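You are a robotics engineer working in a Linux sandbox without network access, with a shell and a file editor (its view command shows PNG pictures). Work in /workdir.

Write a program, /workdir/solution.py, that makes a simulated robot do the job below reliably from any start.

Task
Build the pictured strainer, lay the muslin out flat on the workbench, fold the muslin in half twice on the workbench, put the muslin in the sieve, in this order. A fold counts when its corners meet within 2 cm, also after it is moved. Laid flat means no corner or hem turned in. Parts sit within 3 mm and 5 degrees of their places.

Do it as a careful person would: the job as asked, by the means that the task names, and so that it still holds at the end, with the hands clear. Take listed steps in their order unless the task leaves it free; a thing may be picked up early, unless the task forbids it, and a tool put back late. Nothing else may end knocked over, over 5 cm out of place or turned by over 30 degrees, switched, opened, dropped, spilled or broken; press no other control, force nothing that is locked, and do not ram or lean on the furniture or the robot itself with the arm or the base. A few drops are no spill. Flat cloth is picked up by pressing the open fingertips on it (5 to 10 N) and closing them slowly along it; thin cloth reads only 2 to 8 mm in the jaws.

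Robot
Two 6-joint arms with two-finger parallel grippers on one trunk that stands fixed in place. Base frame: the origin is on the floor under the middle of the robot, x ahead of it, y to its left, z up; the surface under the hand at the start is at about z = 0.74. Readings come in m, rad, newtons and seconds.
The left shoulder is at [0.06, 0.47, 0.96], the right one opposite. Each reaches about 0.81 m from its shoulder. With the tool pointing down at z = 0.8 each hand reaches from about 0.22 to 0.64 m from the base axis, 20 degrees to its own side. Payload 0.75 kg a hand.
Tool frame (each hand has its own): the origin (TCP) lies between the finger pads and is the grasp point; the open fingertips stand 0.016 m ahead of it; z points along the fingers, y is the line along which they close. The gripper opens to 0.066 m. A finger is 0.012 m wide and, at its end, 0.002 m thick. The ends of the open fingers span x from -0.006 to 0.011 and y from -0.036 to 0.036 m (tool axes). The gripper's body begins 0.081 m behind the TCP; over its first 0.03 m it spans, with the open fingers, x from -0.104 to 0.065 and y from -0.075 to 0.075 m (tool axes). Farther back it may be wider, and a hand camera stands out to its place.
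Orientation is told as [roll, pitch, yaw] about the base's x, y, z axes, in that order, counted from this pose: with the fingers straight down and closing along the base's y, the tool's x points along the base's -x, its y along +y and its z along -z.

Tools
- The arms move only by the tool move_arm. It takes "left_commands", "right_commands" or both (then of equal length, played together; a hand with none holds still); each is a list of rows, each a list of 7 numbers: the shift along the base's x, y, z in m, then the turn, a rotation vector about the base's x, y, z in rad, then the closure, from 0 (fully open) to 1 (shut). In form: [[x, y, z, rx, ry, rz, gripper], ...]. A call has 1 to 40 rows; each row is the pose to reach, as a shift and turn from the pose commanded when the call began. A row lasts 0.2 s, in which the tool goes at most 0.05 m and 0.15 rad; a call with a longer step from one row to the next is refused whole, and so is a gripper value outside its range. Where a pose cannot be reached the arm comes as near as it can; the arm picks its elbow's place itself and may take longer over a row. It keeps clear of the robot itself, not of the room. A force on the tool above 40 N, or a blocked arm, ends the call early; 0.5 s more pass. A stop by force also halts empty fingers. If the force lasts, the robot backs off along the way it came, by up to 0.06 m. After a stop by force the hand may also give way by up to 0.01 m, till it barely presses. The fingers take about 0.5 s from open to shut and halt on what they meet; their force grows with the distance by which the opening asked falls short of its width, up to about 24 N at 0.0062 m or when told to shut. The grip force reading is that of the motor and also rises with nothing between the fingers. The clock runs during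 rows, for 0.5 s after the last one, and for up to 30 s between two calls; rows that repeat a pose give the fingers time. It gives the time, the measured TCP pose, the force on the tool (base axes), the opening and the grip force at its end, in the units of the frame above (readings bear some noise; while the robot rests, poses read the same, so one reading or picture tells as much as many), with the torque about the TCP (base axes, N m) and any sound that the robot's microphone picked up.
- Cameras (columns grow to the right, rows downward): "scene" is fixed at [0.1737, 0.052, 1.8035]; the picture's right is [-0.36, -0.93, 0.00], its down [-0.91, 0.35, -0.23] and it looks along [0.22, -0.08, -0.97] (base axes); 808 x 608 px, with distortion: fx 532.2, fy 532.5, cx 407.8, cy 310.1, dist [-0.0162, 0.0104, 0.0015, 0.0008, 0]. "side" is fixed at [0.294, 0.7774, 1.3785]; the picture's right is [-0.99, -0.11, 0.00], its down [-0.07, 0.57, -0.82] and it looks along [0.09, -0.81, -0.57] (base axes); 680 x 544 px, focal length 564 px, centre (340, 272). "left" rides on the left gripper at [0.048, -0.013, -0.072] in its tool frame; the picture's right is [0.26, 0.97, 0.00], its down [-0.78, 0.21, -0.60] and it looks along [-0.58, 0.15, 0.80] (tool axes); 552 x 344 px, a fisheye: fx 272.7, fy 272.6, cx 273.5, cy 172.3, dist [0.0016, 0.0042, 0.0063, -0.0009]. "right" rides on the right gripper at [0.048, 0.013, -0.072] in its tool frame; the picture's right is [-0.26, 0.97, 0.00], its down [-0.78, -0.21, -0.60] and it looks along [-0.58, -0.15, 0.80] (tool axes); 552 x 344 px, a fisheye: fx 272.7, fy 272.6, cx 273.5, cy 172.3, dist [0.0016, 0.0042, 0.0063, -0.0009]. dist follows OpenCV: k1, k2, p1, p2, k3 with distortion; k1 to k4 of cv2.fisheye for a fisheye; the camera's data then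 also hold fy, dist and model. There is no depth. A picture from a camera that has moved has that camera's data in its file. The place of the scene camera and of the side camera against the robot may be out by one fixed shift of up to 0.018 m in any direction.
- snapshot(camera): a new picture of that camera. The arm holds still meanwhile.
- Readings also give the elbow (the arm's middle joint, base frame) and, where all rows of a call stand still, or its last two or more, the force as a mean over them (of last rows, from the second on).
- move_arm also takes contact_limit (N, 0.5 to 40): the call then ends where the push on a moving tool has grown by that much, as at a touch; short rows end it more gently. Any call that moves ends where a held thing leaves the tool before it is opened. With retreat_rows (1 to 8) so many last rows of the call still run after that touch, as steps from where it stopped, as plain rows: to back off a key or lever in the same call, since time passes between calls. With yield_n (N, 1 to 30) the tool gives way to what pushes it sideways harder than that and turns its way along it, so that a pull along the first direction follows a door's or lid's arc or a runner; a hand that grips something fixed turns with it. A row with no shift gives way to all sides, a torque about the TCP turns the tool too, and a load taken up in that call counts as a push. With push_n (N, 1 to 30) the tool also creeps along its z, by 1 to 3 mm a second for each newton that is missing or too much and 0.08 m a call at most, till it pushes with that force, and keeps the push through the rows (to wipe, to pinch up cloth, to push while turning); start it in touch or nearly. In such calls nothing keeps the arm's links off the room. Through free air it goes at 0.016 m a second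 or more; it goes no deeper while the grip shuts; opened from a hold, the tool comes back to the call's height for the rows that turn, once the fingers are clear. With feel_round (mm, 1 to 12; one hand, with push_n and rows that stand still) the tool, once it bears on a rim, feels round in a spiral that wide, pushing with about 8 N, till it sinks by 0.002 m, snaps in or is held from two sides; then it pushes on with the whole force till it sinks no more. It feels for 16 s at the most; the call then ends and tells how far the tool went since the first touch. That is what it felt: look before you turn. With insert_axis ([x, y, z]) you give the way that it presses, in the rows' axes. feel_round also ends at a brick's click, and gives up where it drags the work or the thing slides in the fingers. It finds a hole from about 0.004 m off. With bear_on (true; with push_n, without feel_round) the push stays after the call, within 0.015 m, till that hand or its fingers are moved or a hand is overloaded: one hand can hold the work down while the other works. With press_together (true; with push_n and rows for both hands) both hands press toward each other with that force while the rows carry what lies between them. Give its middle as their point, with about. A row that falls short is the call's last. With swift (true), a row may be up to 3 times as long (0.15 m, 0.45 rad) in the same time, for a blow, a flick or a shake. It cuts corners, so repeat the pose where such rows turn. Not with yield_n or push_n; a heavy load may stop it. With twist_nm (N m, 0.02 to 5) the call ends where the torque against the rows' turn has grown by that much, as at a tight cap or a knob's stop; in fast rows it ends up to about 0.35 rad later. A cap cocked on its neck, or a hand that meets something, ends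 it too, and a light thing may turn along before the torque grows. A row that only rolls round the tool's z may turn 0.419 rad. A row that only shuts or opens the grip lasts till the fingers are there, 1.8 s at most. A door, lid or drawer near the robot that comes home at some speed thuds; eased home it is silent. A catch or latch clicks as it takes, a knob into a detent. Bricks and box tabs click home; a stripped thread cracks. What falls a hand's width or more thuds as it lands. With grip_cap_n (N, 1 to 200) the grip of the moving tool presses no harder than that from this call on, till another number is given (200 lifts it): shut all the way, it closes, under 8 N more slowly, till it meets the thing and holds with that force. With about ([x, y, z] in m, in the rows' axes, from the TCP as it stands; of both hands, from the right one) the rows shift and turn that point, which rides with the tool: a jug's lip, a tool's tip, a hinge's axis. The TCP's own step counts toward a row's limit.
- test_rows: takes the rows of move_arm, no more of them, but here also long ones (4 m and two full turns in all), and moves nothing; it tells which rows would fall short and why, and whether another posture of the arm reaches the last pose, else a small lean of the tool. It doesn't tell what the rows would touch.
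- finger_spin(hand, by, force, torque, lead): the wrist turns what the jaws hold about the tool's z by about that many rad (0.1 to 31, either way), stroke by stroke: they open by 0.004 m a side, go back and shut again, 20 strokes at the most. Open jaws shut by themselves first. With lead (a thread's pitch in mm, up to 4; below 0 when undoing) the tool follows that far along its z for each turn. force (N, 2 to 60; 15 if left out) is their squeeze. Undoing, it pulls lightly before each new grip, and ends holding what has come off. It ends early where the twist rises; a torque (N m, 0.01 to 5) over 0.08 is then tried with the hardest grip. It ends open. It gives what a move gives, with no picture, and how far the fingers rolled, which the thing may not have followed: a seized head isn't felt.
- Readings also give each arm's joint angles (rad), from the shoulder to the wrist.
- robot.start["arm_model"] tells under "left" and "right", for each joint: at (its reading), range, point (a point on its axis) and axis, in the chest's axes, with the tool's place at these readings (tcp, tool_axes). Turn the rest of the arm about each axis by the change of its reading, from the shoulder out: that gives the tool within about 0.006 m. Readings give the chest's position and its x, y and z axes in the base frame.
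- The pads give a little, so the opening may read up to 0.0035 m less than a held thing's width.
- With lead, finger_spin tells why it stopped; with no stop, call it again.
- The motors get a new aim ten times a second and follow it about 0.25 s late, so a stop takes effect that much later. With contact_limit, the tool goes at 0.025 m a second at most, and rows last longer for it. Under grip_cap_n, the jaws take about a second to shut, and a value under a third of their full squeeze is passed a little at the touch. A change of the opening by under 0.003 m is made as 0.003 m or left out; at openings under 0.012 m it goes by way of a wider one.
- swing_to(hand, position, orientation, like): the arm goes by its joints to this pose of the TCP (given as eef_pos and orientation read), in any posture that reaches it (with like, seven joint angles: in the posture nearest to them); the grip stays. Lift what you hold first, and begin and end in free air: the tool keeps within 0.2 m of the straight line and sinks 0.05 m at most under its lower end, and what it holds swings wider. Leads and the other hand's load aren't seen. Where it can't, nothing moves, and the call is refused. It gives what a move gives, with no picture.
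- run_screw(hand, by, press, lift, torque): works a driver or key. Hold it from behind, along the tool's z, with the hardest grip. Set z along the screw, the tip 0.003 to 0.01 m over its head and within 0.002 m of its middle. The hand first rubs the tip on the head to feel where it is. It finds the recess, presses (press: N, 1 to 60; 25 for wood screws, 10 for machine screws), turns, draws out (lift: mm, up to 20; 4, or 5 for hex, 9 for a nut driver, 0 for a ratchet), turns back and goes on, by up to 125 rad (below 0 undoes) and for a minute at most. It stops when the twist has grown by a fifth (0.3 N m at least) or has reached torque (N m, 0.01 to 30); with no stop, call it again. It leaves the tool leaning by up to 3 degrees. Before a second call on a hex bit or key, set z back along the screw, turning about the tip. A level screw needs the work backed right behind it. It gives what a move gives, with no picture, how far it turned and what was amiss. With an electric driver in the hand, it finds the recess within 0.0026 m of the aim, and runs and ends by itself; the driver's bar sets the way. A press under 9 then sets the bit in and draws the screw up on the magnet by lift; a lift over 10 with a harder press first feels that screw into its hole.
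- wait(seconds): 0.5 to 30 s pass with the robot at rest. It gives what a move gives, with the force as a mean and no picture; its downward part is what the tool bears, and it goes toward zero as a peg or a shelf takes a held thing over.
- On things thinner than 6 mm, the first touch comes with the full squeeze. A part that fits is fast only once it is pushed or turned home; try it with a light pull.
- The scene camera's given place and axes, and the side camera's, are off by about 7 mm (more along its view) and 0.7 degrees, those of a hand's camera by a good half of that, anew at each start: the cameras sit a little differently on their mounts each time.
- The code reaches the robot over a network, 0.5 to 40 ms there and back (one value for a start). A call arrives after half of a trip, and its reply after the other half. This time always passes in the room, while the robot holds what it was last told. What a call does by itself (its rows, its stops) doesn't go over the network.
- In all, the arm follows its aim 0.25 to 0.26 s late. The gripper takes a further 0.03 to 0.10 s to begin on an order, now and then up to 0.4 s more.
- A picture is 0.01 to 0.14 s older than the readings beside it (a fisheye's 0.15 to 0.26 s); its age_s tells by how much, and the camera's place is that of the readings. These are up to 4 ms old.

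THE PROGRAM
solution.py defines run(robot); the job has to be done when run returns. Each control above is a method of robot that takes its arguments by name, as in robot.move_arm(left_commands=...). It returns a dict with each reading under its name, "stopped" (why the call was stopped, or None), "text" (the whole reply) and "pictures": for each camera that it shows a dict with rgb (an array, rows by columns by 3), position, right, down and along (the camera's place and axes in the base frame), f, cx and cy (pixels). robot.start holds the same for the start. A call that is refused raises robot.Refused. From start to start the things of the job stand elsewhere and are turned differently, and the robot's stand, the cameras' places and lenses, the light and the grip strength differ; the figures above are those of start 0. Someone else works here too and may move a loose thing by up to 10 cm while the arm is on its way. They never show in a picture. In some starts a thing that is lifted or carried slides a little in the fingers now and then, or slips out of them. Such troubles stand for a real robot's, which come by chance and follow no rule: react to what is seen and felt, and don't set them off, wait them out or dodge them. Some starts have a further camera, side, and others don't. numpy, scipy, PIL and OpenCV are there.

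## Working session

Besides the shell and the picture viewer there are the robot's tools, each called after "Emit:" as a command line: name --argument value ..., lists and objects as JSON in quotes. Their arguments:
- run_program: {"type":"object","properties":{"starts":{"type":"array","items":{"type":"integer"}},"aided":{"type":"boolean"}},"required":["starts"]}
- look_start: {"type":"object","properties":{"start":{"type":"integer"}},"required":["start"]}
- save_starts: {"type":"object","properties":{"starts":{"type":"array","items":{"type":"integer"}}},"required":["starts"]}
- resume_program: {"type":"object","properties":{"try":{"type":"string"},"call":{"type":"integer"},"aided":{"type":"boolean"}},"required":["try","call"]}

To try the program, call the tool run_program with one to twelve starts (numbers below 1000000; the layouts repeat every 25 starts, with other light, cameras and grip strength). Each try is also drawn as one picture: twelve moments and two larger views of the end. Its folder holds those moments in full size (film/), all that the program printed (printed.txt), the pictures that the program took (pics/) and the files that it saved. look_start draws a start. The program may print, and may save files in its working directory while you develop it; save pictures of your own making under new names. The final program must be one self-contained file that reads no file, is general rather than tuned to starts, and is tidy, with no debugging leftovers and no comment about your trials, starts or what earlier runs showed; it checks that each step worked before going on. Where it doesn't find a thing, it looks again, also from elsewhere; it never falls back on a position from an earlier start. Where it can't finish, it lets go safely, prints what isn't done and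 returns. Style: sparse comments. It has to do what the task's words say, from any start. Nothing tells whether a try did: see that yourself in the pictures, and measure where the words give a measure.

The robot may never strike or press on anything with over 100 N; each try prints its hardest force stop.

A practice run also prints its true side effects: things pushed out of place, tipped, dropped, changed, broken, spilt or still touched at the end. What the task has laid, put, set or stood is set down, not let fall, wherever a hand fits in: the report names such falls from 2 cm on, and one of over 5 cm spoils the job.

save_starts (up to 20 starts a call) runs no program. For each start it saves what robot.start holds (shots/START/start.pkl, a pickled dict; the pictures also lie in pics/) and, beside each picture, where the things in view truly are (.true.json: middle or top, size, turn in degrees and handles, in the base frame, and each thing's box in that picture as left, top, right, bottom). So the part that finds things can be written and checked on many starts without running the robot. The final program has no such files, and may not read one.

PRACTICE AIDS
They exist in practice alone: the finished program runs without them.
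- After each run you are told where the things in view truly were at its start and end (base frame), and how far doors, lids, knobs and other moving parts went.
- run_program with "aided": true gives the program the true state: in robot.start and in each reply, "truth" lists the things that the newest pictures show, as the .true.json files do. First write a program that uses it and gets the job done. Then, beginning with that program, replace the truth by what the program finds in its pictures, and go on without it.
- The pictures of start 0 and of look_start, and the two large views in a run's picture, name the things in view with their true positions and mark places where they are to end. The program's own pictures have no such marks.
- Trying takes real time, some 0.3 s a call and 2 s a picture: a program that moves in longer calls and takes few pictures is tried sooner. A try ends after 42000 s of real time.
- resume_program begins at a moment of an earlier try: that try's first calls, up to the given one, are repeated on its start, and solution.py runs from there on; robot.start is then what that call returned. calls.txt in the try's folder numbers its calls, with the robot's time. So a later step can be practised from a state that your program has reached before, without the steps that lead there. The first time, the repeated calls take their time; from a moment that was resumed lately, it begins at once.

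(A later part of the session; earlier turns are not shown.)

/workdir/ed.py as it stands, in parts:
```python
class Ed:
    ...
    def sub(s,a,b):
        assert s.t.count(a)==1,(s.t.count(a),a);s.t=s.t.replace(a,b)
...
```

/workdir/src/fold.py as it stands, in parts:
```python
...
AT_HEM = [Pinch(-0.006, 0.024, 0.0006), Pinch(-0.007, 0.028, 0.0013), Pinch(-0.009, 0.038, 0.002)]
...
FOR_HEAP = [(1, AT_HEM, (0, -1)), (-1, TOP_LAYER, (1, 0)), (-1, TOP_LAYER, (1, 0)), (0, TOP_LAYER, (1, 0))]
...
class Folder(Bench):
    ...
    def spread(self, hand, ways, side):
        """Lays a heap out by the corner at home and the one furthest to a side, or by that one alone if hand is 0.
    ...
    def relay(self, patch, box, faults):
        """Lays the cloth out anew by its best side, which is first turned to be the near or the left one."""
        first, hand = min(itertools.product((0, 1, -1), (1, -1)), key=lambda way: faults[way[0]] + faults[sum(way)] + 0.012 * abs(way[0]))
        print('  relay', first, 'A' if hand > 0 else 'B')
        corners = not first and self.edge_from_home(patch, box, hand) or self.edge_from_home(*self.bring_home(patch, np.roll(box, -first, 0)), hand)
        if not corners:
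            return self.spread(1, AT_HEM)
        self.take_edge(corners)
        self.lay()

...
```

```bash
cd /workdir && cat src/main.py src/job.py src/dev.py && cat strip.py
```

```text
STEPS = ['building the strainer', 'laying the muslin out flat', 'folding it in half twice', 'putting it in the sieve']


def run(robot):
    job, worker = Job(robot), None
    try:
        for kind in Builder, Folder:
            worker = kind(job)
            dev_begin(worker)
            worker.work()
    except Exception as trouble:
        failed(trouble)
        report(f"Not done: {', '.join(STEPS[job.done:])} ({trouble}).")
        for step in ([worker.put_down] if worker else []) + [job.park]:
                step()
    dev_end(job)


class Job:
    def __init__(self, robot):
        self.rig = Rig(robot)
        self.left, self.right = self.rig.arms
        self.stand = self.board = None
        self.done = 0

    def rest(self, arm):
        return frame(rotz(arm.side * 0.2) @ DOWN, [0.22, arm.side * 0.55, 1.1])

    def park(self, *arms):
        arms = [arm for arm in arms or self.rig.arms if apart(arm.pose, self.rest(arm))[0] > 0.03 or not arm.synced]
        paths = {arm: [shifted(arm.pose, max(1.0 - arm.p[2], 0) * UP), self.rest(arm)] for arm in arms if arm.synced or arm.p[2] < 0.97}
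        if paths:
            self.rig.move(paths, step=0.048)
        for arm in arms:
            if not arm.synced:
                self.rig.swing(arm, self.rest(arm))

    def calibrate(self):
        for _ in range(3):
            self.park()
            self.rig.scene_pose = None
            scene = self.rig.look()
            stand, seen = find_stand(scene)
            if seen < 0.45:
                continue
            survey = Survey(self.rig, scene, stand)
            for arm in self.rig.arms:
                good = survey.calibrate(arm)
                self.park(arm)
                if not good:
                    break
            else:
                self.stand, self.board = survey.part(0, survey.x), survey.part(1, survey.x)
                return
        raise Failure('the drip stand was not found')

    def relocate(self):
        """Parks the hands and follows the stand and the board if they have been moved."""
        self.park()
        view = self.rig.look()
        near = locate(view, STAND_EDGES, flat(self.stand), BOARD, 0.009, 0.06)
        stand, seen = near if near[1] > 0.55 else max(near, find_stand(view), key=lambda fit: fit[1])
        if seen > 0.4 and norm(apply(stand, STAND_EDGES.points) - apply(self.stand, STAND_EDGES.points)).max() > 0.003:
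            self.stand = stand
        board, sure = locate(view, BOARD_EDGES, flat(self.board), BOARD, 0.009, 0.06)
        if sure < 0.5:
            board, sure = locate(view, BOARD_EDGES, flat(self.stand @ BOARD_FROM_STAND), BOARD, 0.03, 0.15)
        trace_build('relocate', seen, sure, (stand - self.stand)[:2, 3] * 1000, (board - self.board)[:2, 3] * 1000)
        if sure > 0.5 and apart(board, self.board)[0] > 0.003:
            self.board = board


import pickle, os
np.set_printoptions(linewidth=200, suppress=True, precision=4)
LOG=[]
KNOWN={}
def print(*a):
    with open('log.txt','a') as f: f.write(' '.join(str(x) for x in a)+'\n')
def note_truth(T):
    legs=[t for t in T if t['name']=='bamboo leg']
    if legs: KNOWN['legs']=legs
    KNOWN.update({t['name']:t for t in T[::-1]})
_look=Rig.look
def look(self,arm=None,tag=''):
    name=arm.name if arm else 'scene'
    r=self.robot.snapshot(camera=name);T=r.get('truth') or []
    if not KNOWN: note_truth(self.robot.start.get('truth') or [])
    note_truth(T)
    view=View(r['pictures'][name])
    if arm: view.pose=arm.pose@arm.mount
    elif self.scene_pose is not None: view.pose=self.scene_pose
    import sys
    tag=tag or sys._getframe(1).f_code.co_name
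    LOG.append(1);view.number=len(LOG);view.truth=T
    state={a.name:dict(pose=a.pose,q=a.q,errors=a.errors,mount=a.mount,width=a.width) for a in self.arms}
    pickle.dump((name,tag,dict(r['pictures'][name],pose=view.pose,state=state,calls=CALLS[0]),T),open('snap%03d.pkl'%len(LOG),'wb'))
    return view
Rig.look=look
def side(rig,tag=''):
    try: r=rig.robot.snapshot(camera='side')
    except rig.robot.Refused: return
    LOG.append(1);pickle.dump(('side',tag,r['pictures']['side'],r.get('truth') or []),open('snap%03d.pkl'%len(LOG),'wb'))
CALLS=[0]
_take=Rig.take
def take(self,reply):
    self.clock=reply['clock']
    import re,sys
    where=[]
    fr=sys._getframe(1)
    while fr: where.append(fr.f_code.co_name);fr=fr.f_back
    where='<'.join(w for w in where if w not in('send','play','move','go','travel','run','<module>'))[:28]
    if reply['stopped']: print('   STOP',round(reply['clock'],1),where,reply['stopped'][8:52])
    for m in re.findall(r'(\w+) hand out of reach[^(]*\(([^)]*)',reply['text']): 
        if reply['clock']>DEV.get('short',0)+3: print('   SHORT',round(reply['clock'],1),where,m[0],m[1][:30])
        DEV['short']=reply['clock']
    return _take(self,reply)
Rig.take=take
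def save_state(job,name='state.pkl'):
    pickle.dump(dict(arms={a.name:(a.errors,a.mount,a.nominal) for a in job.rig.arms},scene=job.rig.scene_pose,stand=job.stand,board=job.board,known=KNOWN),open(name,'wb'))
def load_state(job,name):
    d=pickle.load(open(name,'rb'))
    for a in job.rig.arms: a.errors,a.mount,a.nominal=d['arms'][a.name]
    job.rig.scene_pose,job.stand,job.board=d['scene'],d['stand'],d['board'];KNOWN.update(d['known'])
def true_stand():
    s=KNOWN['drip stand'];return level([*s['centre'][:2],np.radians(s['yaw']+90)],BOARD)
def dev_leg(b,view,corner):
    if 'legs' not in KNOWN: return ''
    S=true_stand();want=np.array([corner[0]*.0875,corner[1]*.0875,SOCKET_FLOOR+LEG/2])
    d,t=min(((apply(inv(S),t['centre'])-want,t['tilt']) for t in KNOWN['legs']),key=lambda x:norm(x[0]))
    return 'TRUE',(d*1000).round(1),t
def dev_sieve(b,view):
    t=[t for t in view.truth if t['name']=='sieve' and 'centre' in t]
    if not t: return ''
    t=t[0];S=true_stand()
    return 'TRUE',(apply(inv(S),t['centre'])*1000).round(1),t['tilt'],wrap(t['yaw']-KNOWN['drip stand']['yaw'],90),t['foot_top_z']

def start_no():
    import re
    return int(re.search(r'start(\d+)',os.getcwd())[1])
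def quick(job):
    name=f'/workdir/states/{start_no()}.pkl'
    if os.path.exists(name): load_state(job,name);job.park()
    else: job.calibrate();save_state(job)
def mus():
    m=KNOWN['muslin'];return np.array(m['own_corners']),m.get('lies_open')
def true_corners(f):
    G=f.job.stand@inv(true_stand());c=apply(G,mus()[0]);c[:,2]=mus()[0][:,2];return c
def try_build(job):
    job.calibrate();save_state(job)
    b=Builder(job)
    try: b.legs();b.sieve()
    except Failure as e:
        print('FAIL',e);job.rig.jaws({a:0.06 for a in job.rig.arms});job.park()
    save_state(job,'built.pkl')
    print('end',job.rig.clock)
def mm(x): return np.round(np.asarray(x)*1000).astype(int)

import itertools
DEV={}
def ordered(f,box):
    c=true_corners(f);ways=[np.roll(c[::d],k,0) for d in (1,-1) for k in range(4)]
    return min(ways,key=lambda x:np.sum(np.minimum(norm(x[:,:2]-box),.15)))
def dev_pinch(f,grasps,how):
    for arm in grasps: f.rig.look(arm,'pinched')
    c=true_corners(f);name=[n+str(w.index(how)) for n,w in (('H',AT_HEM),('T',TOP_LAYER),('B',BOTH_LAYERS)) if how in w][0]
    print('  pinch',name,*[f'{a.name[0]}{a.width*1000:.1f} t{np.sort(mm(norm(c-a.tip)))[0]} s{np.degrees(f.grips[a].skew):.0f}' for a,(T,e) in grasps.items()],'#',len(LOG))
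def dev_hang(f):
    f.rig.look(None,'hang');side(f.rig,'hang');c=true_corners(f);out=[]
    for a in f.rig.arms:
        i=np.argmin(norm(c-a.tip));b=min([(i+1)%4,(i-1)%4],key=lambda m:c[m,2]);out.append(norm(c[b]-a.tip))
    print('  hang',mm(out),'f',*[round(float(np.dot(a.force[:2],f.leftward))) for a in f.rig.arms])
def dev_state(f,patch,box,flaws):
    if f.rig.clock>DEV.get('limit',1e9)-50: raise Failure('time')
    if patch.area<.5*SIDE**2: return print('state',round(f.rig.clock),mus()[1],'#',len(LOG))
    c=ordered(f,box);d=norm(c[:,:2]-box-.004*unit(box.mean(0)-box))
    print('state',round(f.rig.clock),mus()[1],*[f'{mm(x)}/{mm(y)}z{mm(p[2]-BENCH)}' for x,y,p in zip(flaws,d,c)],'at',mm(f.local(box[0])-f.local(f.home)),'#',len(LOG))
def dev_half(f,tips,flaws,leads):
    c=true_corners(f);low=c[np.argsort(c[:,2])[:2]];low=low[np.argsort(-low[:,1])];p=np.array([t.p for t in tips])
    print('  half',mm(flaws),'lead',mm(leads),'w',mm(f.local(p[0])-f.local(f.home))[1],'off',mm(f.local(low[:,:2])-f.local(p)).ravel(),'#',len(LOG))
    DEV['low']=[int(np.argmin(norm(c-p))) for p in low]
def dev_save(job): save_state(job)
def dev_tips(f,tag):
    _tips(f,tag)
    if f.rig.clock>DEV.get('limit',1e9) and tag in('raw1','raw2','comb','wiped','back'): raise Failure('time')
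def _tips(f,tag):
    f.rig.look(None,tag);c=true_corners(f);a,b=DEV.get('low',(0,1));d=(b-a)%4;c=c[[a,(a-d)%4,(b+d)%4,b]];loc=f.local(c[:,:2])
    if tag.endswith('1'): print(tag.upper(),round(f.rig.clock),'L',mm(loc[1]-loc[0]),'R',mm(loc[2]-loc[3]),'z',mm(c[:,2]-BENCH),'#',len(LOG))
    else: print(tag.upper(),round(f.rig.clock),mm(loc[0]-f.local(f.home if tag!='end' else f.job.stand[:2,3])),*mm(loc[1:]-loc[0]),'z',mm(c[:,2]-BENCH),'gap',mm(norm(loc[:,None]-loc).max()),mm(norm(c[:,None]-c).max()),'#',len(LOG))
def trace_build(*a):
    with open('build.txt','a') as f: f.write(' '.join(str(x) for x in a)+'\n')
def resumed(robot,run='031'):
    old=pickle.load(open(f'/workdir/shots/{start_no()%25}/start.pkl','rb'))
    robot.start['pictures']=old['pictures']
    for k in old: robot.start.setdefault(k,old[k])
    job=Job(robot);load_state(job,f'/workdir/runs/{run}_start{start_no()}/built.pkl')
    f=Folder(job);job.rig.clock=0
    f.follow_strainer();f.home=f.choose_home();f.withdraw()
    return f
def measure(f,xy):
    arm=f.right;T=f.hands.stances({arm:f.wish(arm,xy,0.0)})[arm];f.visit({arm:shifted(T,0.03*UP)},grip=0.9);f.rig.go(arm,shifted(T,0.008*UP),step=0.015);z=[]
    for n in (5,15):
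        f.rig.play({arm:[T]*3},forces={arm:[-0.7*n*UP,-n*UP,-n*UP]},dogged=True);z.append(round((arm.tip[2]-BENCH)*1000,1))
    f.rig.go(arm,shifted(T,0.03*UP),step=0.015,gain=0);return [float(x) for x in z]

def dev_held(f):
    c=true_corners(f);B=f.bench[:3,:3]
    print('  held',*[a.name[0]+' '+' '.join(str(mm((p-a.tip)@B)) for p in c[np.argsort(c[:,2])] if norm(p-a.tip)<.07) for a in f.rig.arms])
def dev_inspect(f,box,ks,tag):
    ends={arm:Corner(box[k],unit(box.mean(0)-box[k] if len(ks)<2 else unit(box[k-1]-box[k])+unit(box[k-3]-box[k])),slant=arm.side*np.pi/4*(len(ks)>1)) for arm,k in ks.items()}
    if not f.can_pinch(ends): return print('  no inspect')
    f.visit({arm:shifted(T,0.04*UP-0.02*at(T[:2,2],0.0)-0.017*e) for arm,(T,e) in f.grasps(ends,AT_HEM[0]).items()},grip=0.0)
    for arm in ends: f.rig.look(arm,tag)
    f.withdraw(*ends)
def layers(f):
    c=true_corners(f);a,b=DEV.get('low',(0,1));d=(b-a)%4;return c[[a,(a-d)%4,(b+d)%4,b]]
def dev_low(f,spot):
    a=f.left;f.rig.look(a,'low');p=apply(a.pose,[0,a.width/2,TIP]);print('  low',mm([*(f.local(p[:2])-spot),p[2]-BENCH]),'tips',*[mm([*(f.local(c[:2])-spot),c[2]-BENCH]) for c in layers(f)])
def dev_scooped(f):
    a=f.left;f.rig.look(a,'pinched')
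    print('  scooped',round(a.width*1000,1),*[mm((p-a.tip)@a.pose[:3,:3]) for p in layers(f)],'#',len(LOG))
def dev_jut(f,tip,goal,box):
    print('  jutted',mm(f.local(tip)-f.local(goal)),'true',mm(f.local(layers(f)[0,:2])-f.local(goal)),round(np.degrees(heading(box[1]-box[0])-heading(-f.leftward))),'#',len(LOG))
def endgame(f):
    f.second_fold();dev_tips(f,'fold2')
    f.pick_up();f.carry();f.rig.look(f.left,'inspect3');f.withdraw();dev_tips(f,'end');print('DONE',f.in_sieve())
    trace_build('  end', dev_sieve(None, f.rig.look()), [dev_leg(None, None, c)[1:] for c in CORNERS])
def from_strip(robot,run):
    f=resumed(robot,run);c=true_corners(f);o=np.argsort(-c[:,1]);a=min(o[:2],key=lambda k:c[k,2]);DEV['low']=[a,[k for k in o[2:] if (k-a)%2][0]]
    dev_tips(f,'fold1');return f
def dev_count():
    DEV['count']=DEV.get('count',0)+1;return True
def failed(e):
    import traceback;print('FAIL',repr(e),[(x.name,x.lineno) for x in traceback.extract_tb(e.__traceback__)])

report=print
def dev_begin(w):
    if isinstance(w,Folder):
        save_state(w.job,'built.pkl');print('built',round(w.rig.clock),'home',mm(w.local(w.home)));DEV['limit']=w.rig.clock+LIMIT
def dev_end(job):
    print('DONE',round(job.rig.clock));trace_build('  end', dev_sieve(None, job.rig.look()), [dev_leg(None, None, c)[1:] for c in CORNERS])
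LIMIT=520

def _slip(self):
    import sys;print('  SLIP',sys._getframe(1).f_code.co_name)
Slip.__init__=_slip

VARS={}
def var(name,default):
    return VARS.get(name,default)
def dev_wings(f,tag,along):
    a=f.right;f.rig.look(a,tag);f.rig.look(None,tag);c=layers(f)
    print('  '+tag,round(a.width*1000,1),'tilt',round(yaw_and_tilt(a.pose)[1]@along,2),*[mm([*(f.local(p[:2])-f.local(a.tip[:2])),p[2]-BENCH]) for p in c[2:]],'#',len(LOG))
"""strip.py [out]: the program without development code."""
import ast,re,sys
FILES='base edges arm reach parts calib cloth job build fold main'.split()
t=''.join(open(f'/workdir/src/{f}.py').read() for f in FILES)
def devcall(n):
    if not isinstance(n,ast.Call): return False
    f=n.func
    while isinstance(f,(ast.Attribute,ast.Call)): f=f.value if isinstance(f,ast.Attribute) else f.func
    return isinstance(f,ast.Name) and (f.id in('print','trace_build','side','failed','DEV') or f.id.startswith('dev_'))
def dev(s):
    if isinstance(s,ast.Expr): return devcall(s.value)
    if isinstance(s,ast.Assign) and len(s.targets)==1:
        return ast.unparse(s.targets[0]) in('self.counts','self.view','self.angles') or ast.unparse(s.targets[0]).startswith('DEV')
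    if isinstance(s,(ast.If,ast.For)): return not s.orelse and all(map(dev,s.body))
    return False
lines=t.split('\n');kill=set()
for n in ast.walk(ast.parse(t)):
    if isinstance(n,ast.stmt) and dev(n): kill|=set(range(n.lineno-1,n.end_lineno))
t='\n'.join(l for i,l in enumerate(lines) if i not in kill)
def edit(t,fn):
    while True:
        lines=t.split('\n');off=[0]
        for l in lines: off.append(off[-1]+len(l)+1)
        pos=lambda n:(off[n.lineno-1]+n.col_offset,off[n.end_lineno-1]+n.end_col_offset)
        for n in ast.walk(ast.parse(t)):
            r=fn(n,pos,t)
            if r: t=t[:r[0]]+r[2]+t[r[1]:];break
        else: return t
TAGGED={'look':1,'see':0,'close_up':2,'see_packet':1}
def istag(a): return isinstance(a,ast.Constant) and isinstance(a.value,str) or isinstance(a,ast.Name) and a.id=='tag'
def fn(n,pos,t):
    if isinstance(n,ast.Call):
        if isinstance(n.func,ast.Name) and n.func.id=='var': return *pos(n),t[slice(*pos(n.args[1]))]
        if isinstance(n.func,ast.Attribute) and n.func.attr in TAGGED and any(map(istag,n.args)):
            args=[t[slice(*pos(a))] for a in n.args if not istag(a)]
            if args==['None']: args=[]
            return pos(n.func)[1],pos(n)[1],'('+', '.join(args)+')'
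t=edit(t,fn)
t=re.sub(r", tag='\w*'",'',t).replace(' and dev_count()','').replace('report(','print(')
t=re.sub(r'\n{4,}','\n\n\n',t).rstrip()+'\n'
out=sys.argv[1] if len(sys.argv)>1 else '/workdir/solution.py'
open(out,'w').write(t);compile(t,out,'exec')
tree=ast.parse(t);used={n.id for n in ast.walk(tree) if isinstance(n,ast.Name) and isinstance(n.ctx,ast.Load)}|{n.attr for n in ast.walk(tree) if isinstance(n,ast.Attribute) and isinstance(n.ctx,ast.Load)}
made={n.name for n in ast.walk(tree) if isinstance(n,(ast.FunctionDef,ast.ClassDef))}|{n.id for n in ast.walk(tree) if isinstance(n,ast.Name) and isinstance(n.ctx,ast.Store)}|{n.attr for n in ast.walk(tree) if isinstance(n,ast.Attribute) and isinstance(n.ctx,ast.Store)}|{(a.asname or a.name) for n in ast.walk(tree) if isinstance(n,(ast.Import,ast.ImportFrom)) for a in n.names}|{n.arg for n in ast.walk(tree) if isinstance(n,ast.arg)}|{n.name for n in ast.walk(tree) if isinstance(n,ast.ExceptHandler)}
import builtins
print('lines',t.count('\n'),'unused',sorted(x for x in made-used if x and not x.startswith('_')))
print('undefined',sorted({n.id for n in ast.walk(tree) if isinstance(n,ast.Name)}-made-set(dir(builtins))))
print('long',sum(len(l)>160 for l in t.split('\n')))
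```

```bash
cd /workdir && python3 - <<'E'
from ed import *
with Ed('fold.py') as e:
    e.sub("return self.spread(1, AT_HEM)","return self.spread(*FOR_HEAP[0])")
E
./mk.sh src/dev.py src/main.py && timeout 500 python3 smoke.py 077_start62 2>&1 | tail -5; du -sh runs; df -h /workdir | tail -1; cat f2.sh
```

```text
built strainer state spread slide slide pinch stretch hang state iron slide slide state wipe state turn slide moved slide moved slide moved state pinch half land held RAW1 folded pinch raised raised split rolled left stub held2 RAW2 slide slide COMB shade shade WIPED slide FOLD2 stance folded slide jutted slide jutted brink low scooped left UP DOWN END in DONE
6.5G	runs
/dev/vda        252G  8.4G   73G  11% /
#!/bin/bash
for d in runs/$1_start*; do grep -E "^RAW1|pinch B|rolled|split|SLIP|^RAW2|^COMB|^FOLD2|^END|scooped|Not" $d/log.txt | tr -s ' ' | sed -E 's/\[ /[/g; s/^(FOLD2|COMB|RAW2|END).*gap ([0-9]+) ([0-9]+)/\1 \2\/\3/; s/ # [0-9]+//; s/RAW1 /\n   @/; s/ t[0-9]+ s-?[0-9]+//; s/rolled .* tilt [-0-9.]+//; s/pinch //' | tr '\n' ';' | sed "s/^/${d##*start}: /; s/;   @/\n  @/g"; echo; done | tr -s ' ' | cut -c1-200
```

Emit:
run_program --starts '[127,130,132,133,135,136,137,139,142,143,146,148]' --aided true

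```text
start 127: the program ran to its end; ended at 470 s after 355 calls; force stops 0; side effects: none; picture: runs/083_start127/film.png
truly, at the start (base frame, m): bamboo leg middle [0.392, 0.387, 0.81], turned 87.0 degrees; bamboo leg middle [0.389, 0.327, 0.81], turned 87.0 degrees; bamboo leg middle [0.385, 0.267, 0.81], turned 87.0 degrees; bamboo leg middle [0.382, 0.207, 0.81], turned 87.0 degrees; sieve middle [0.557, 0.467, 0.772], turned -93.0 degrees; muslin middle [0.46, -0.065, 0.761], its own corners [[0.55, -0.058, 0.748], [0.495, -0.015, 0.741], [0.384, -0.01, 0.741], [0.458, -0.168, 0.741]], 22% lying open; workbench top [0.637, -0.043, 0.74], turned 87.0 degrees; sieve top [0.557, 0.467, 0.772], turned 87.0 degrees; drip stand middle [0.543, 0.228, 0.771], turned -93.0 degrees; parts board middle [0.515, 0.35, 0.75], turned -93.0 degrees
truly, at the end (base frame, m): bamboo leg middle [0.634, 0.311, 0.816], turned 106.0 degrees; bamboo leg middle [0.445, 0.148, 0.816], turned 111.0 degrees; bamboo leg middle [0.458, 0.324, 0.816], turned 60.0 degrees; sieve middle [0.54, 0.229, 0.883], turned -94.0 degrees; muslin middle [0.539, 0.231, 0.886], its own corners [[0.477, 0.294, 0.895], [0.48, 0.303, 0.884], [0.483, 0.303, 0.887], [0.479, 0.302, 0.887]], 26% lying open; workbench top [0.637, -0.043, 0.74], turned 87.0 degrees; sieve top [0.54, 0.229, 0.883], turned 86.0 degrees; basket middle [0.397, -0.4, 0.765], turned -93.0 degrees; parts board middle [0.515, 0.35, 0.75], turned -93.0 degrees; steel platter middle [0.572, -0.41, 0.752], turned -93.0 degrees; drip stand middle [0.539, 0.229, 0.771], turned -94.0 degrees; small balance middle [0.496, -0.621, 0.772], turned -93.0 degrees; yellow key middle [0.416, -0.666, 0.773],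 slid to -0.0 (shut 0.0, open 0.002)
truly, parts that move: yellow key slides from 0 (shut) to 2 (open) mm: -0 at the start, -0 to -0 on the way, -0 at the end

start 130: the program ran to its end; ended at 741 s after 488 calls; force stops 0; side effects: none; picture: runs/083_start130/film.png
truly, at the start (base frame, m): bamboo leg middle [0.338, 0.324, 0.81], turned 89.0 degrees; bamboo leg middle [0.336, 0.264, 0.81], turned 89.0 degrees; bamboo leg middle [0.335, 0.204, 0.81], turned 89.0 degrees; bamboo leg middle [0.334, 0.144, 0.81], turned 89.0 degrees; sieve middle [0.551, 0.4, 0.772], turned 178.0 degrees; muslin middle [0.461, -0.12, 0.76], its own corners [[0.552, -0.113, 0.741], [0.5, -0.052, 0.741], [0.399, -0.062, 0.741], [0.477, -0.2, 0.741]], 21% lying open; workbench top [0.599, -0.096, 0.74], turned 89.0 degrees; sieve top [0.551, 0.4, 0.772], turned -2.0 degrees; drip stand middle [0.495, 0.171, 0.771], turned -91.0 degrees; parts board middle [0.462, 0.292, 0.75], turned -91.0 degrees; basket middle [0.374, -0.462, 0.765], turned -91.0 degrees
truly, at the end (base frame, m): bamboo leg middle [0.578, 0.082, 0.816], turned 137.0 degrees; bamboo leg middle [0.405, 0.261, 0.816], turned 96.0 degrees; bamboo leg middle [0.402, 0.085, 0.816], turned 83.0 degrees; sieve middle [0.492, 0.171, 0.883], turned 179.0 degrees; muslin middle [0.384, -0.122, 0.743], its own corners [[0.293, -0.112, 0.743], [0.295, -0.119, 0.741], [0.295, -0.122, 0.748], [0.294, -0.114, 0.752]], 27% lying open; workbench top [0.599, -0.096, 0.74], turned 89.0 degrees; sieve top [0.492, 0.171, 0.883], turned 89.0 degrees; basket middle [0.374, -0.462, 0.765], turned -91.0 degrees; yellow key middle [0.403, -0.727, 0.773], slid to -0.0 (shut 0.0, open 0.002)
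truly, parts that move: yellow key slides from 0 (shut) to 2 (open) mm: -0 at the start, -0 to -0 on the way, -0 at the end

start 132: the program ran to its end; ended at 770 s after 526 calls; force stops 1, the hardest at 41 N; side effects: none; picture: runs/083_start132/film.png
truly, at the start (base frame, m): bamboo leg middle [0.333, 0.177, 0.81], turned 92.0 degrees; bamboo leg middle [0.335, 0.117, 0.81], turned 92.0 degrees; bamboo leg middle [0.338, 0.057, 0.81], turned 92.0 degrees; bamboo leg middle [0.341, -0.003, 0.81], turned 92.0 degrees; sieve middle [0.527, 0.3, 0.772], turned -179.0 degrees; muslin middle [0.421, -0.257, 0.759], its own corners [[0.503, -0.301, 0.753], [0.475, -0.23, 0.741], [0.354, -0.194, 0.743], [0.378, -0.354, 0.741]], 24% lying open; workbench top [0.62, -0.226, 0.74], turned 92.0 degrees; sieve top [0.527, 0.3, 0.772], turned 1.0 degrees; parts board middle [0.459, 0.152, 0.75], turned -88.0 degrees; drip stand middle [0.499, 0.034, 0.771], turned -88.0 degrees
truly, at the end (base frame, m): bamboo leg middle [0.632, 0.184, 0.816], turned 149.0 degrees; bamboo leg middle [0.456, 0.182, 0.816], turned 94.0 degrees; bamboo leg middle [0.458, 0.006, 0.816], turned 81.0 degrees; bamboo leg middle [0.634, 0.008, 0.816], turned 38.0 degrees; sieve middle [0.546, 0.094, 0.883], turned -179.0 degrees; muslin middle [0.364, -0.324, 0.745], its own corners [[0.329, -0.14, 0.741], [0.489, -0.279, 0.748], [0.36, -0.5, 0.741], [0.442, -0.342, 0.751]], 48% lying open; workbench top [0.62, -0.226, 0.74], turned 92.0 degrees; sieve top [0.546, 0.094, 0.883], turned 91.0 degrees; folded yellow t-shirt middle [0.448, 0.603, 0.769], turned -86.0 degrees; basket middle [0.417, -0.605, 0.765], turned -88.0 degrees; folded yellow t-shirt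 middle [0.465, 0.609, 0.749], turned -89.0 degrees
truly, parts that move: yellow key slides from 0 (shut) to 2 (open) mm: -0 at the start, -0 to -0 on the way, -0 at the end

start 133: the program ran to its end; ended at 731 s after 506 calls; force stops 2, the hardest at 50 N; side effects: none; picture: runs/083_start133/film.png
truly, at the start (base frame, m): bamboo leg middle [0.353, 0.195, 0.81], turned 87.0 degrees; bamboo leg middle [0.35, 0.135, 0.81], turned 87.0 degrees; bamboo leg middle [0.347, 0.075, 0.81], turned 87.0 degrees; bamboo leg middle [0.344, 0.015, 0.81], turned 87.0 degrees; sieve middle [0.571, 0.295, 0.772], turned -1.0 degrees; muslin middle [0.395, -0.225, 0.758], its own corners [[0.486, -0.234, 0.744], [0.445, -0.159, 0.741], [0.325, -0.15, 0.741], [0.392, -0.32, 0.741]], 24% lying open; workbench top [0.6, -0.234, 0.74], turned 87.0 degrees; sieve top [0.571, 0.295, 0.772], turned 179.0 degrees; parts board middle [0.477, 0.158, 0.75], turned -93.0 degrees; drip stand middle [0.505, 0.036, 0.771], turned -93.0 degrees
truly, at the end (base frame, m): bamboo leg middle [0.471, 0.179, 0.816], turned 94.0 degrees; bamboo leg middle [0.461, 0.004, 0.816], turned 77.0 degrees; bamboo leg middle [0.636, -0.007, 0.816], turned 64.0 degrees; sieve middle [0.554, 0.086, 0.883], turned -3.0 degrees; muslin middle [0.551, 0.076, 0.891], its own corners [[0.498, 0.147, 0.896], [0.494, 0.141, 0.886], [0.498, 0.151, 0.884], [0.514, 0.151, 0.887]], 25% lying open; workbench top [0.6, -0.234, 0.74], turned 87.0 degrees; sieve top [0.554, 0.086, 0.883], turned 87.0 degrees; basket middle [0.361, -0.592, 0.765], turned -93.0 degrees; parts board middle [0.477, 0.158, 0.75], turned -93.0 degrees; steel platter middle [0.536, -0.601, 0.752], turned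 -93.0 degrees; drip stand middle [0.554, 0.086, 0.771], turned -93.0 degrees; small balance middle [0.461, -0.813, 0.772], turned -93.0 degrees; yellow key middle [0.381, -0.858, 0.773], slid to -0.0 (shut 0.0, open 0.002)
truly, parts that move: yellow key slides from 0 (shut) to 2 (open) mm: -0 at the start, -0 to -0 on the way, -0 at the end

start 135: the program ran to its end; ended at 774 s after 515 calls; force stops 1, the hardest at 48 N; side effects: none; picture: runs/083_start135/film.png
truly, at the start (base frame, m): bamboo leg middle [0.309, 0.25, 0.81], turned 92.0 degrees; bamboo leg middle [0.311, 0.19, 0.81], turned 92.0 degrees; bamboo leg middle [0.313, 0.13, 0.81], turned 92.0 degrees; bamboo leg middle [0.315, 0.07, 0.81], turned 92.0 degrees; sieve middle [0.451, 0.341, 0.772], turned -172.0 degrees; muslin middle [0.468, -0.16, 0.757], its own corners [[0.566, -0.152, 0.741], [0.506, -0.091, 0.741], [0.41, -0.083, 0.742], [0.453, -0.269, 0.743]], 27% lying open; workbench top [0.592, -0.156, 0.74], turned 92.0 degrees; sieve top [0.451, 0.341, 0.772], turned 8.0 degrees; drip stand middle [0.474, 0.105, 0.771], turned -88.0 degrees; parts board middle [0.435, 0.224, 0.75], turned -88.0 degrees
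truly, at the end (base frame, m): bamboo leg middle [0.564, 0.025, 0.816], turned 148.0 degrees; bamboo leg middle [0.557, 0.201, 0.816], turned 100.0 degrees; bamboo leg middle [0.381, 0.195, 0.816], turned 103.0 degrees; bamboo leg middle [0.388, 0.019, 0.816], turned 85.0 degrees; sieve middle [0.473, 0.109, 0.883], turned -178.0 degrees; muslin middle [0.381, -0.161, 0.747], its own corners [[0.328, -0.109, 0.766], [0.326, -0.101, 0.752], [0.321, -0.108, 0.745], [0.329, -0.092, 0.765]], 25% lying open; workbench top [0.592, -0.156, 0.74], turned 92.0 degrees; sieve top [0.473, 0.109, 0.883], turned 92.0 degrees; basket middle [0.387, -0.533, 0.765], turned -88.0 degrees; folded yellow t-shirt middle [0.427, 0.675, 0.769], turned -87.0 degrees; folded yellow t-shirt middle [0.444, 0.681, 0.749], turned -89.0 degrees
truly, parts that move: yellow key slides from 0 (shut) to 2 (open) mm: -0 at the start, -0 to -0 on the way, -0 at the end

start 136: the program ran to its end; ended at 681 s after 466 calls; force stops 5, the hardest at 41 N; side effects: none; picture: runs/083_start136/film.png
truly, at the start (base frame, m): bamboo leg middle [0.335, 0.333, 0.81], turned 91.0 degrees; bamboo leg middle [0.336, 0.273, 0.81], turned 91.0 degrees; bamboo leg middle [0.337, 0.213, 0.81], turned 91.0 degrees; bamboo leg middle [0.338, 0.153, 0.81], turned 91.0 degrees; sieve middle [0.553, 0.444, 0.772], turned -10.0 degrees; muslin middle [0.397, -0.078, 0.762], its own corners [[0.46, -0.142, 0.754], [0.461, -0.054, 0.74], [0.344, 0.004, 0.742], [0.377, -0.147, 0.741]], 23% lying open; workbench top [0.61, -0.078, 0.74], turned 91.0 degrees; sieve top [0.553, 0.444, 0.772], turned 170.0 degrees; drip stand middle [0.497, 0.186, 0.771], turned -89.0 degrees; parts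 board middle [0.46, 0.305, 0.75], turned -89.0 degrees
truly, at the end (base frame, m): bamboo leg middle [0.582, 0.102, 0.816], turned 138.0 degrees; bamboo leg middle [0.404, 0.275, 0.816], turned 100.0 degrees; bamboo leg middle [0.406, 0.099, 0.816], turned 85.0 degrees; bamboo leg middle [0.58, 0.278, 0.816], turned 118.0 degrees; sieve middle [0.493, 0.189, 0.883], turned 1.0 degrees; muslin middle [0.434, -0.168, 0.742], its own corners [[0.281, -0.279, 0.741], [0.331, -0.028, 0.764], [0.571, -0.105, 0.75], [0.53, -0.293, 0.763]], 87% lying open; workbench top [0.61, -0.078, 0.74], turned 91.0 degrees; sieve top [0.493, 0.189, 0.883], turned 91.0 degrees; basket middle [0.396, -0.451, 0.765], turned -89.0 degrees; yellow key middle [0.433, -0.715, 0.773], slid to -0.0 (shut 0.0, open 0.002)
truly, parts that move: yellow key slides from 0 (shut) to 2 (open) mm: -0 at the start, -0 to -0 on the way, -0 at the end

start 137: the program ran to its end; ended at 742 s after 459 calls; force stops 0; side effects: none; picture: runs/083_start137/film.png
truly, at the start (base frame, m): bamboo leg middle [0.353, 0.161, 0.81], turned 86.0 degrees; bamboo leg middle [0.348, 0.101, 0.81], turned 86.0 degrees; bamboo leg middle [0.344, 0.041, 0.81], turned 86.0 degrees; bamboo leg middle [0.339, -0.018, 0.81], turned 86.0 degrees; sieve middle [0.515, 0.276, 0.772], turned -7.0 degrees; muslin middle [0.388, -0.271, 0.76], its own corners [[0.469, -0.305, 0.743], [0.452, -0.231, 0.741], [0.343, -0.184, 0.741], [0.37, -0.362, 0.741]], 23% lying open; workbench top [0.589, -0.273, 0.74], turned 86.0 degrees; sieve top [0.515, 0.276, 0.772], turned 173.0 degrees; drip stand middle [0.501, -0.001, 0.771], turned -94.0 degrees; parts board middle [0.475, 0.122, 0.75],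 turned -94.0 degrees; leaflet middle [0.751, -0.092, 0.873], turned -93.0 degrees
truly, at the end (base frame, m): bamboo leg middle [0.476, 0.145, 0.816], turned 90.0 degrees; bamboo leg middle [0.458, -0.03, 0.816], turned 75.0 degrees; bamboo leg middle [0.633, -0.048, 0.816], turned 61.0 degrees; sieve middle [0.554, 0.048, 0.883], turned -6.0 degrees; muslin middle [0.336, -0.241, 0.746], its own corners [[0.241, -0.366, 0.753], [0.273, -0.135, 0.741], [0.283, -0.114, 0.745], [0.444, -0.278, 0.742]], 46% lying open; workbench top [0.589, -0.273, 0.74], turned 86.0 degrees; sieve top [0.554, 0.048, 0.883], turned 84.0 degrees; basket middle [0.342, -0.625, 0.765], turned -94.0 degrees; folded yellow t-shirt middle [0.518, 0.571, 0.769], turned -93.0 degrees
truly, parts that move: yellow key slides from 0 (shut) to 2 (open) mm: -0 at the start, -0 to -0 on the way, -0 at the end

start 139: the program ran to its end; ended at 657 s after 462 calls; force stops 0; side effects: none; picture: runs/083_start139/film.png
truly, at the start (base frame, m): bamboo leg middle [0.344, 0.343, 0.81], turned 90.0 degrees; bamboo leg middle [0.344, 0.283, 0.81], turned 90.0 degrees; bamboo leg middle [0.345, 0.223, 0.81], turned 90.0 degrees; bamboo leg middle [0.345, 0.163, 0.81], turned 90.0 degrees; sieve middle [0.554, 0.442, 0.772], turned 98.0 degrees; muslin middle [0.503, -0.109, 0.758], its own corners [[0.584, -0.113, 0.741], [0.537, -0.061, 0.741], [0.456, -0.097, 0.741], [0.51, -0.166, 0.741]], 20% lying open; workbench top [0.616, -0.069, 0.74], turned 90.0 degrees; sieve top [0.554, 0.442, 0.772], turned -82.0 degrees; drip stand middle [0.505, 0.195, 0.771], turned -90.0 degrees; parts board middle [0.469, 0.314, 0.75], turned -90.0 degrees; basket middle [0.4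, -0.441, 0.765], turned -90.0 degrees
truly, at the end (base frame, m): bamboo leg middle [0.587, 0.288, 0.816], turned 105.0 degrees; bamboo leg middle [0.411, 0.286, 0.816], turned 104.0 degrees; bamboo leg middle [0.414, 0.11, 0.816], turned 92.0 degrees; sieve middle [0.501, 0.199, 0.883], turned 91.0 degrees; muslin middle [0.502, 0.191, 0.89], its own corners [[0.46, 0.254, 0.884], [0.461, 0.245, 0.891], [0.438, 0.261, 0.9], [0.446, 0.272, 0.902]], 26% lying open; workbench top [0.616, -0.069, 0.74], turned 90.0 degrees; sieve top [0.501, 0.199, 0.883], turned 91.0 degrees; basket middle [0.4, -0.441, 0.765], turned -90.0 degrees; parts board middle [0.469, 0.314, 0.75], turned -90.0 degrees; steel platter middle [0.575, -0.44, 0.752], turned -90.0 degrees; drip stand middle [0.501, 0.199, 0.771], turned -89.0 degrees; small balance middle [0.514, -0.655, 0.772], turned -90.0 degrees; yellow key middle [0.436, -0.706, 0.773], slid to -0.0 (shut 0.0, open 0.002)
truly, parts that move: yellow key slides from 0 (shut) to 2 (open) mm: -0 at the start, -0 to -0 on the way, -0 at the end

start 142: the program ran to its end; ended at 671 s after 457 calls; force stops 0; side effects: none; picture: runs/083_start142/film.png
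truly, at the start (base frame, m): bamboo leg middle [0.315, 0.262, 0.81], turned 96.0 degrees; bamboo leg middle [0.322, 0.202, 0.81], turned 96.0 degrees; bamboo leg middle [0.328, 0.142, 0.81], turned 96.0 degrees; bamboo leg middle [0.335, 0.083, 0.81], turned 96.0 degrees; sieve middle [0.464, 0.369, 0.772], turned -84.0 degrees; muslin middle [0.534, -0.186, 0.759], its own corners [[0.626, -0.159, 0.745], [0.562, -0.109, 0.741], [0.444, -0.139, 0.742], [0.547, -0.252, 0.741]], 24% lying open; workbench top [0.629, -0.12, 0.74], turned 96.0 degrees; sieve top [0.464, 0.369, 0.772], turned 96.0 degrees; drip stand middle [0.491, 0.131, 0.771], turned -84.0 degrees; parts board middle [0.442, 0.246, 0.75], turned -84.0 degrees; basket middle [0.453, -0.513, 0.765], turned -84.0 degrees
truly, at the end (base frame, m): bamboo leg middle [0.59, 0.056, 0.816], turned 157.0 degrees; bamboo leg middle [0.395, 0.211, 0.816], turned 103.0 degrees; bamboo leg middle [0.415, 0.036, 0.816], turned 87.0 degrees; sieve middle [0.493, 0.134, 0.883], turned -83.0 degrees; muslin middle [0.493, 0.098, 0.889], its own corners [[0.42, 0.169, 0.893], [0.489, 0.014, 0.832], [0.428, 0.185, 0.889], [0.426, 0.187, 0.89]], 34% lying open; workbench top [0.629, -0.12, 0.74], turned 96.0 degrees; sieve top [0.493, 0.134, 0.883], turned 97.0 degrees; folded yellow t-shirt middle [0.4, 0.695, 0.769], turned -82.0 degrees; basket middle [0.453, -0.513, 0.765], turned -84.0 degrees; folded yellow t-shirt middle [0.417, 0.702, 0.749], turned -85.0 degrees
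truly, parts that move: yellow key slides from 0 (shut) to 2 (open) mm: -0 at the start, -0 to -0 on the way, -0 at the end

start 143: the program ran to its end; ended at 759 s after 486 calls; force stops 0; side effects: none; picture: runs/083_start143/film.png
truly, at the start (base frame, m): bamboo leg middle [0.305, 0.212, 0.81], turned 92.0 degrees; bamboo leg middle [0.308, 0.152, 0.81], turned 92.0 degrees; bamboo leg middle [0.311, 0.092, 0.81], turned 92.0 degrees; bamboo leg middle [0.313, 0.032, 0.81], turned 92.0 degrees; sieve middle [0.461, 0.309, 0.772], turned -88.0 degrees; muslin middle [0.503, -0.208, 0.759], its own corners [[0.592, -0.267, 0.741], [0.567, -0.175, 0.741], [0.454, -0.118, 0.742], [0.482, -0.303, 0.741]], 27% lying open; workbench top [0.592, -0.191, 0.74], turned 92.0 degrees; sieve top [0.461, 0.309, 0.772], turned 92.0 degrees; drip stand middle [0.472, 0.069, 0.771], turned -88.0 degrees; parts board middle [0.432, 0.188, 0.75], turned -88.0 degrees
truly, at the end (base frame, m): bamboo leg middle [0.609, 0.21, 0.816], turned 95.0 degrees; bamboo leg middle [0.433, 0.211, 0.816], turned 97.0 degrees; bamboo leg middle [0.432, 0.035, 0.816], turned 81.0 degrees; sieve middle [0.52, 0.122, 0.883], turned -90.0 degrees; muslin middle [0.43, -0.251, 0.743], its own corners [[0.563, -0.116, 0.741], [0.314, -0.135, 0.754], [0.296, -0.384, 0.753], [0.53, -0.345, 0.741]], 92% lying open; workbench top [0.592, -0.191, 0.74], turned 92.0 degrees; sieve top [0.52, 0.122, 0.883], turned 90.0 degrees; basket middle [0.389, -0.57, 0.765], turned -88.0 degrees; folded yellow t-shirt middle [0.421, 0.639, 0.769], turned -86.0 degrees; folded yellow t-shirt middle [0.438, 0.644, 0.749], turned -89.0 degrees
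truly, parts that move: yellow key slides from 0 (shut) to 2 (open) mm: -0 at the start, -0 to -0 on the way, -0 at the end

start 146: the program ran to its end; ended at 505 s after 471 calls; force stops 0; side effects: none; picture: runs/083_start146/film.png
truly, at the start (base frame, m): bamboo leg middle [0.302, 0.255, 0.81], turned 93.0 degrees; bamboo leg middle [0.305, 0.195, 0.81], turned 93.0 degrees; bamboo leg middle [0.308, 0.135, 0.81], turned 93.0 degrees; bamboo leg middle [0.311, 0.075, 0.81], turned 93.0 degrees; sieve middle [0.5, 0.386, 0.772], turned 174.0 degrees; muslin middle [0.452, -0.169, 0.762], its own corners [[0.538, -0.221, 0.745], [0.503, -0.106, 0.741], [0.405, -0.084, 0.743], [0.436, -0.254, 0.741]], 22% lying open; workbench top [0.591, -0.147, 0.74], turned 93.0 degrees; sieve top [0.5, 0.386, 0.772], turned -6.0 degrees; parts board middle [0.428, 0.231, 0.75], turned -87.0 degrees; drip stand middle [0.469, 0.113, 0.771], turned -87.0 degrees; basket middle [0.39, -0.527, 0.765], turned -87.0 degrees
truly, at the end (base frame, m): bamboo leg middle [0.555, 0.033, 0.816], turned 153.0 degrees; bamboo leg middle [0.372, 0.202, 0.816], turned 100.0 degrees; bamboo leg middle [0.379, 0.026, 0.816], turned 79.0 degrees; sieve middle [0.464, 0.118, 0.883], turned -178.0 degrees; muslin middle [0.458, 0.11, 0.886], its own corners [[0.386, 0.161, 0.889], [0.385, 0.162, 0.886], [0.389, 0.171, 0.885], [0.39, 0.172, 0.885]], 27% lying open; workbench top [0.591, -0.147, 0.74], turned 93.0 degrees; sieve top [0.464, 0.118, 0.883], turned 92.0 degrees; basket middle [0.39, -0.527, 0.765], turned -87.0 degrees; parts board middle [0.428, 0.231, 0.75], turned -87.0 degrees; steel platter middle [0.565, -0.518, 0.752], turned -87.0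 degrees; drip stand middle [0.464, 0.117, 0.771], turned -88.0 degrees; small balance middle [0.513, -0.736, 0.772], turned -87.0 degrees; yellow key middle [0.437, -0.79, 0.773], slid to -0.0 (shut 0.0, open 0.002)
truly, parts that move: yellow key slides from 0 (shut) to 2 (open) mm: -0 at the start, -0 to -0 on the way, -0 at the end

start 148: the program ran to its end; ended at 705 s after 489 calls; force stops 1, the hardest at 54 N; side effects: none; picture: runs/083_start148/film.png
truly, at the start (base frame, m): bamboo leg middle [0.321, 0.281, 0.81], turned 97.0 degrees; bamboo leg middle [0.328, 0.222, 0.81], turned 97.0 degrees; bamboo leg middle [0.335, 0.162, 0.81], turned 97.0 degrees; bamboo leg middle [0.342, 0.102, 0.81], turned 97.0 degrees; sieve middle [0.47, 0.389, 0.772], turned -83.0 degrees; muslin middle [0.503, -0.126, 0.76], its own corners [[0.583, -0.156, 0.741], [0.558, -0.115, 0.741], [0.44, -0.078, 0.743], [0.501, -0.204, 0.741]], 23% lying open; workbench top [0.636, -0.1, 0.74], turned 97.0 degrees; sieve top [0.47, 0.389, 0.772], turned 97.0 degrees; drip stand middle [0.497, 0.15, 0.771], turned -83.0 degrees; parts board middle [0.449, 0.266, 0.75], turned -83.0 degrees
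truly, at the end (base frame, m): bamboo leg middle [0.593, 0.077, 0.816], turned 152.0 degrees; bamboo leg middle [0.57, 0.252, 0.816], turned 105.0 degrees; bamboo leg middle [0.395, 0.229, 0.816], turned 108.0 degrees; sieve middle [0.494, 0.153, 0.883], turned -82.0 degrees; muslin middle [0.494, 0.153, 0.886], its own corners [[0.427, 0.205, 0.892], [0.417, 0.207, 0.884], [0.424, 0.216, 0.884], [0.427, 0.215, 0.886]], 27% lying open; workbench top [0.636, -0.1, 0.74], turned 97.0 degrees; sieve top [0.494, 0.153, 0.883], turned 98.0 degrees; basket middle [0.46, -0.493, 0.765], turned -83.0 degrees; steel platter middle [0.634, -0.473, 0.752], turned -83.0 degrees; parts board middle [0.449, 0.266, 0.75], turned -83.0 degrees; drip stand middle [0.494, 0.153, 0.771], turned -82.0 degrees; small balance middle [0.596, -0.694, 0.772], turned -83.0 degrees; yellow key middle [0.524, -0.752, 0.773], slid to -0.0 (shut 0.0, open 0.002)
truly, parts that move: yellow key slides from 0 (shut) to 2 (open) mm: -0 at the start, -0 to -0 on the way, -0 at the end; brown mailer front wall turns from 90 (shut) to 0 (open) degrees: 0 at the start, 0 to 0 on the way, 0 at the end
```

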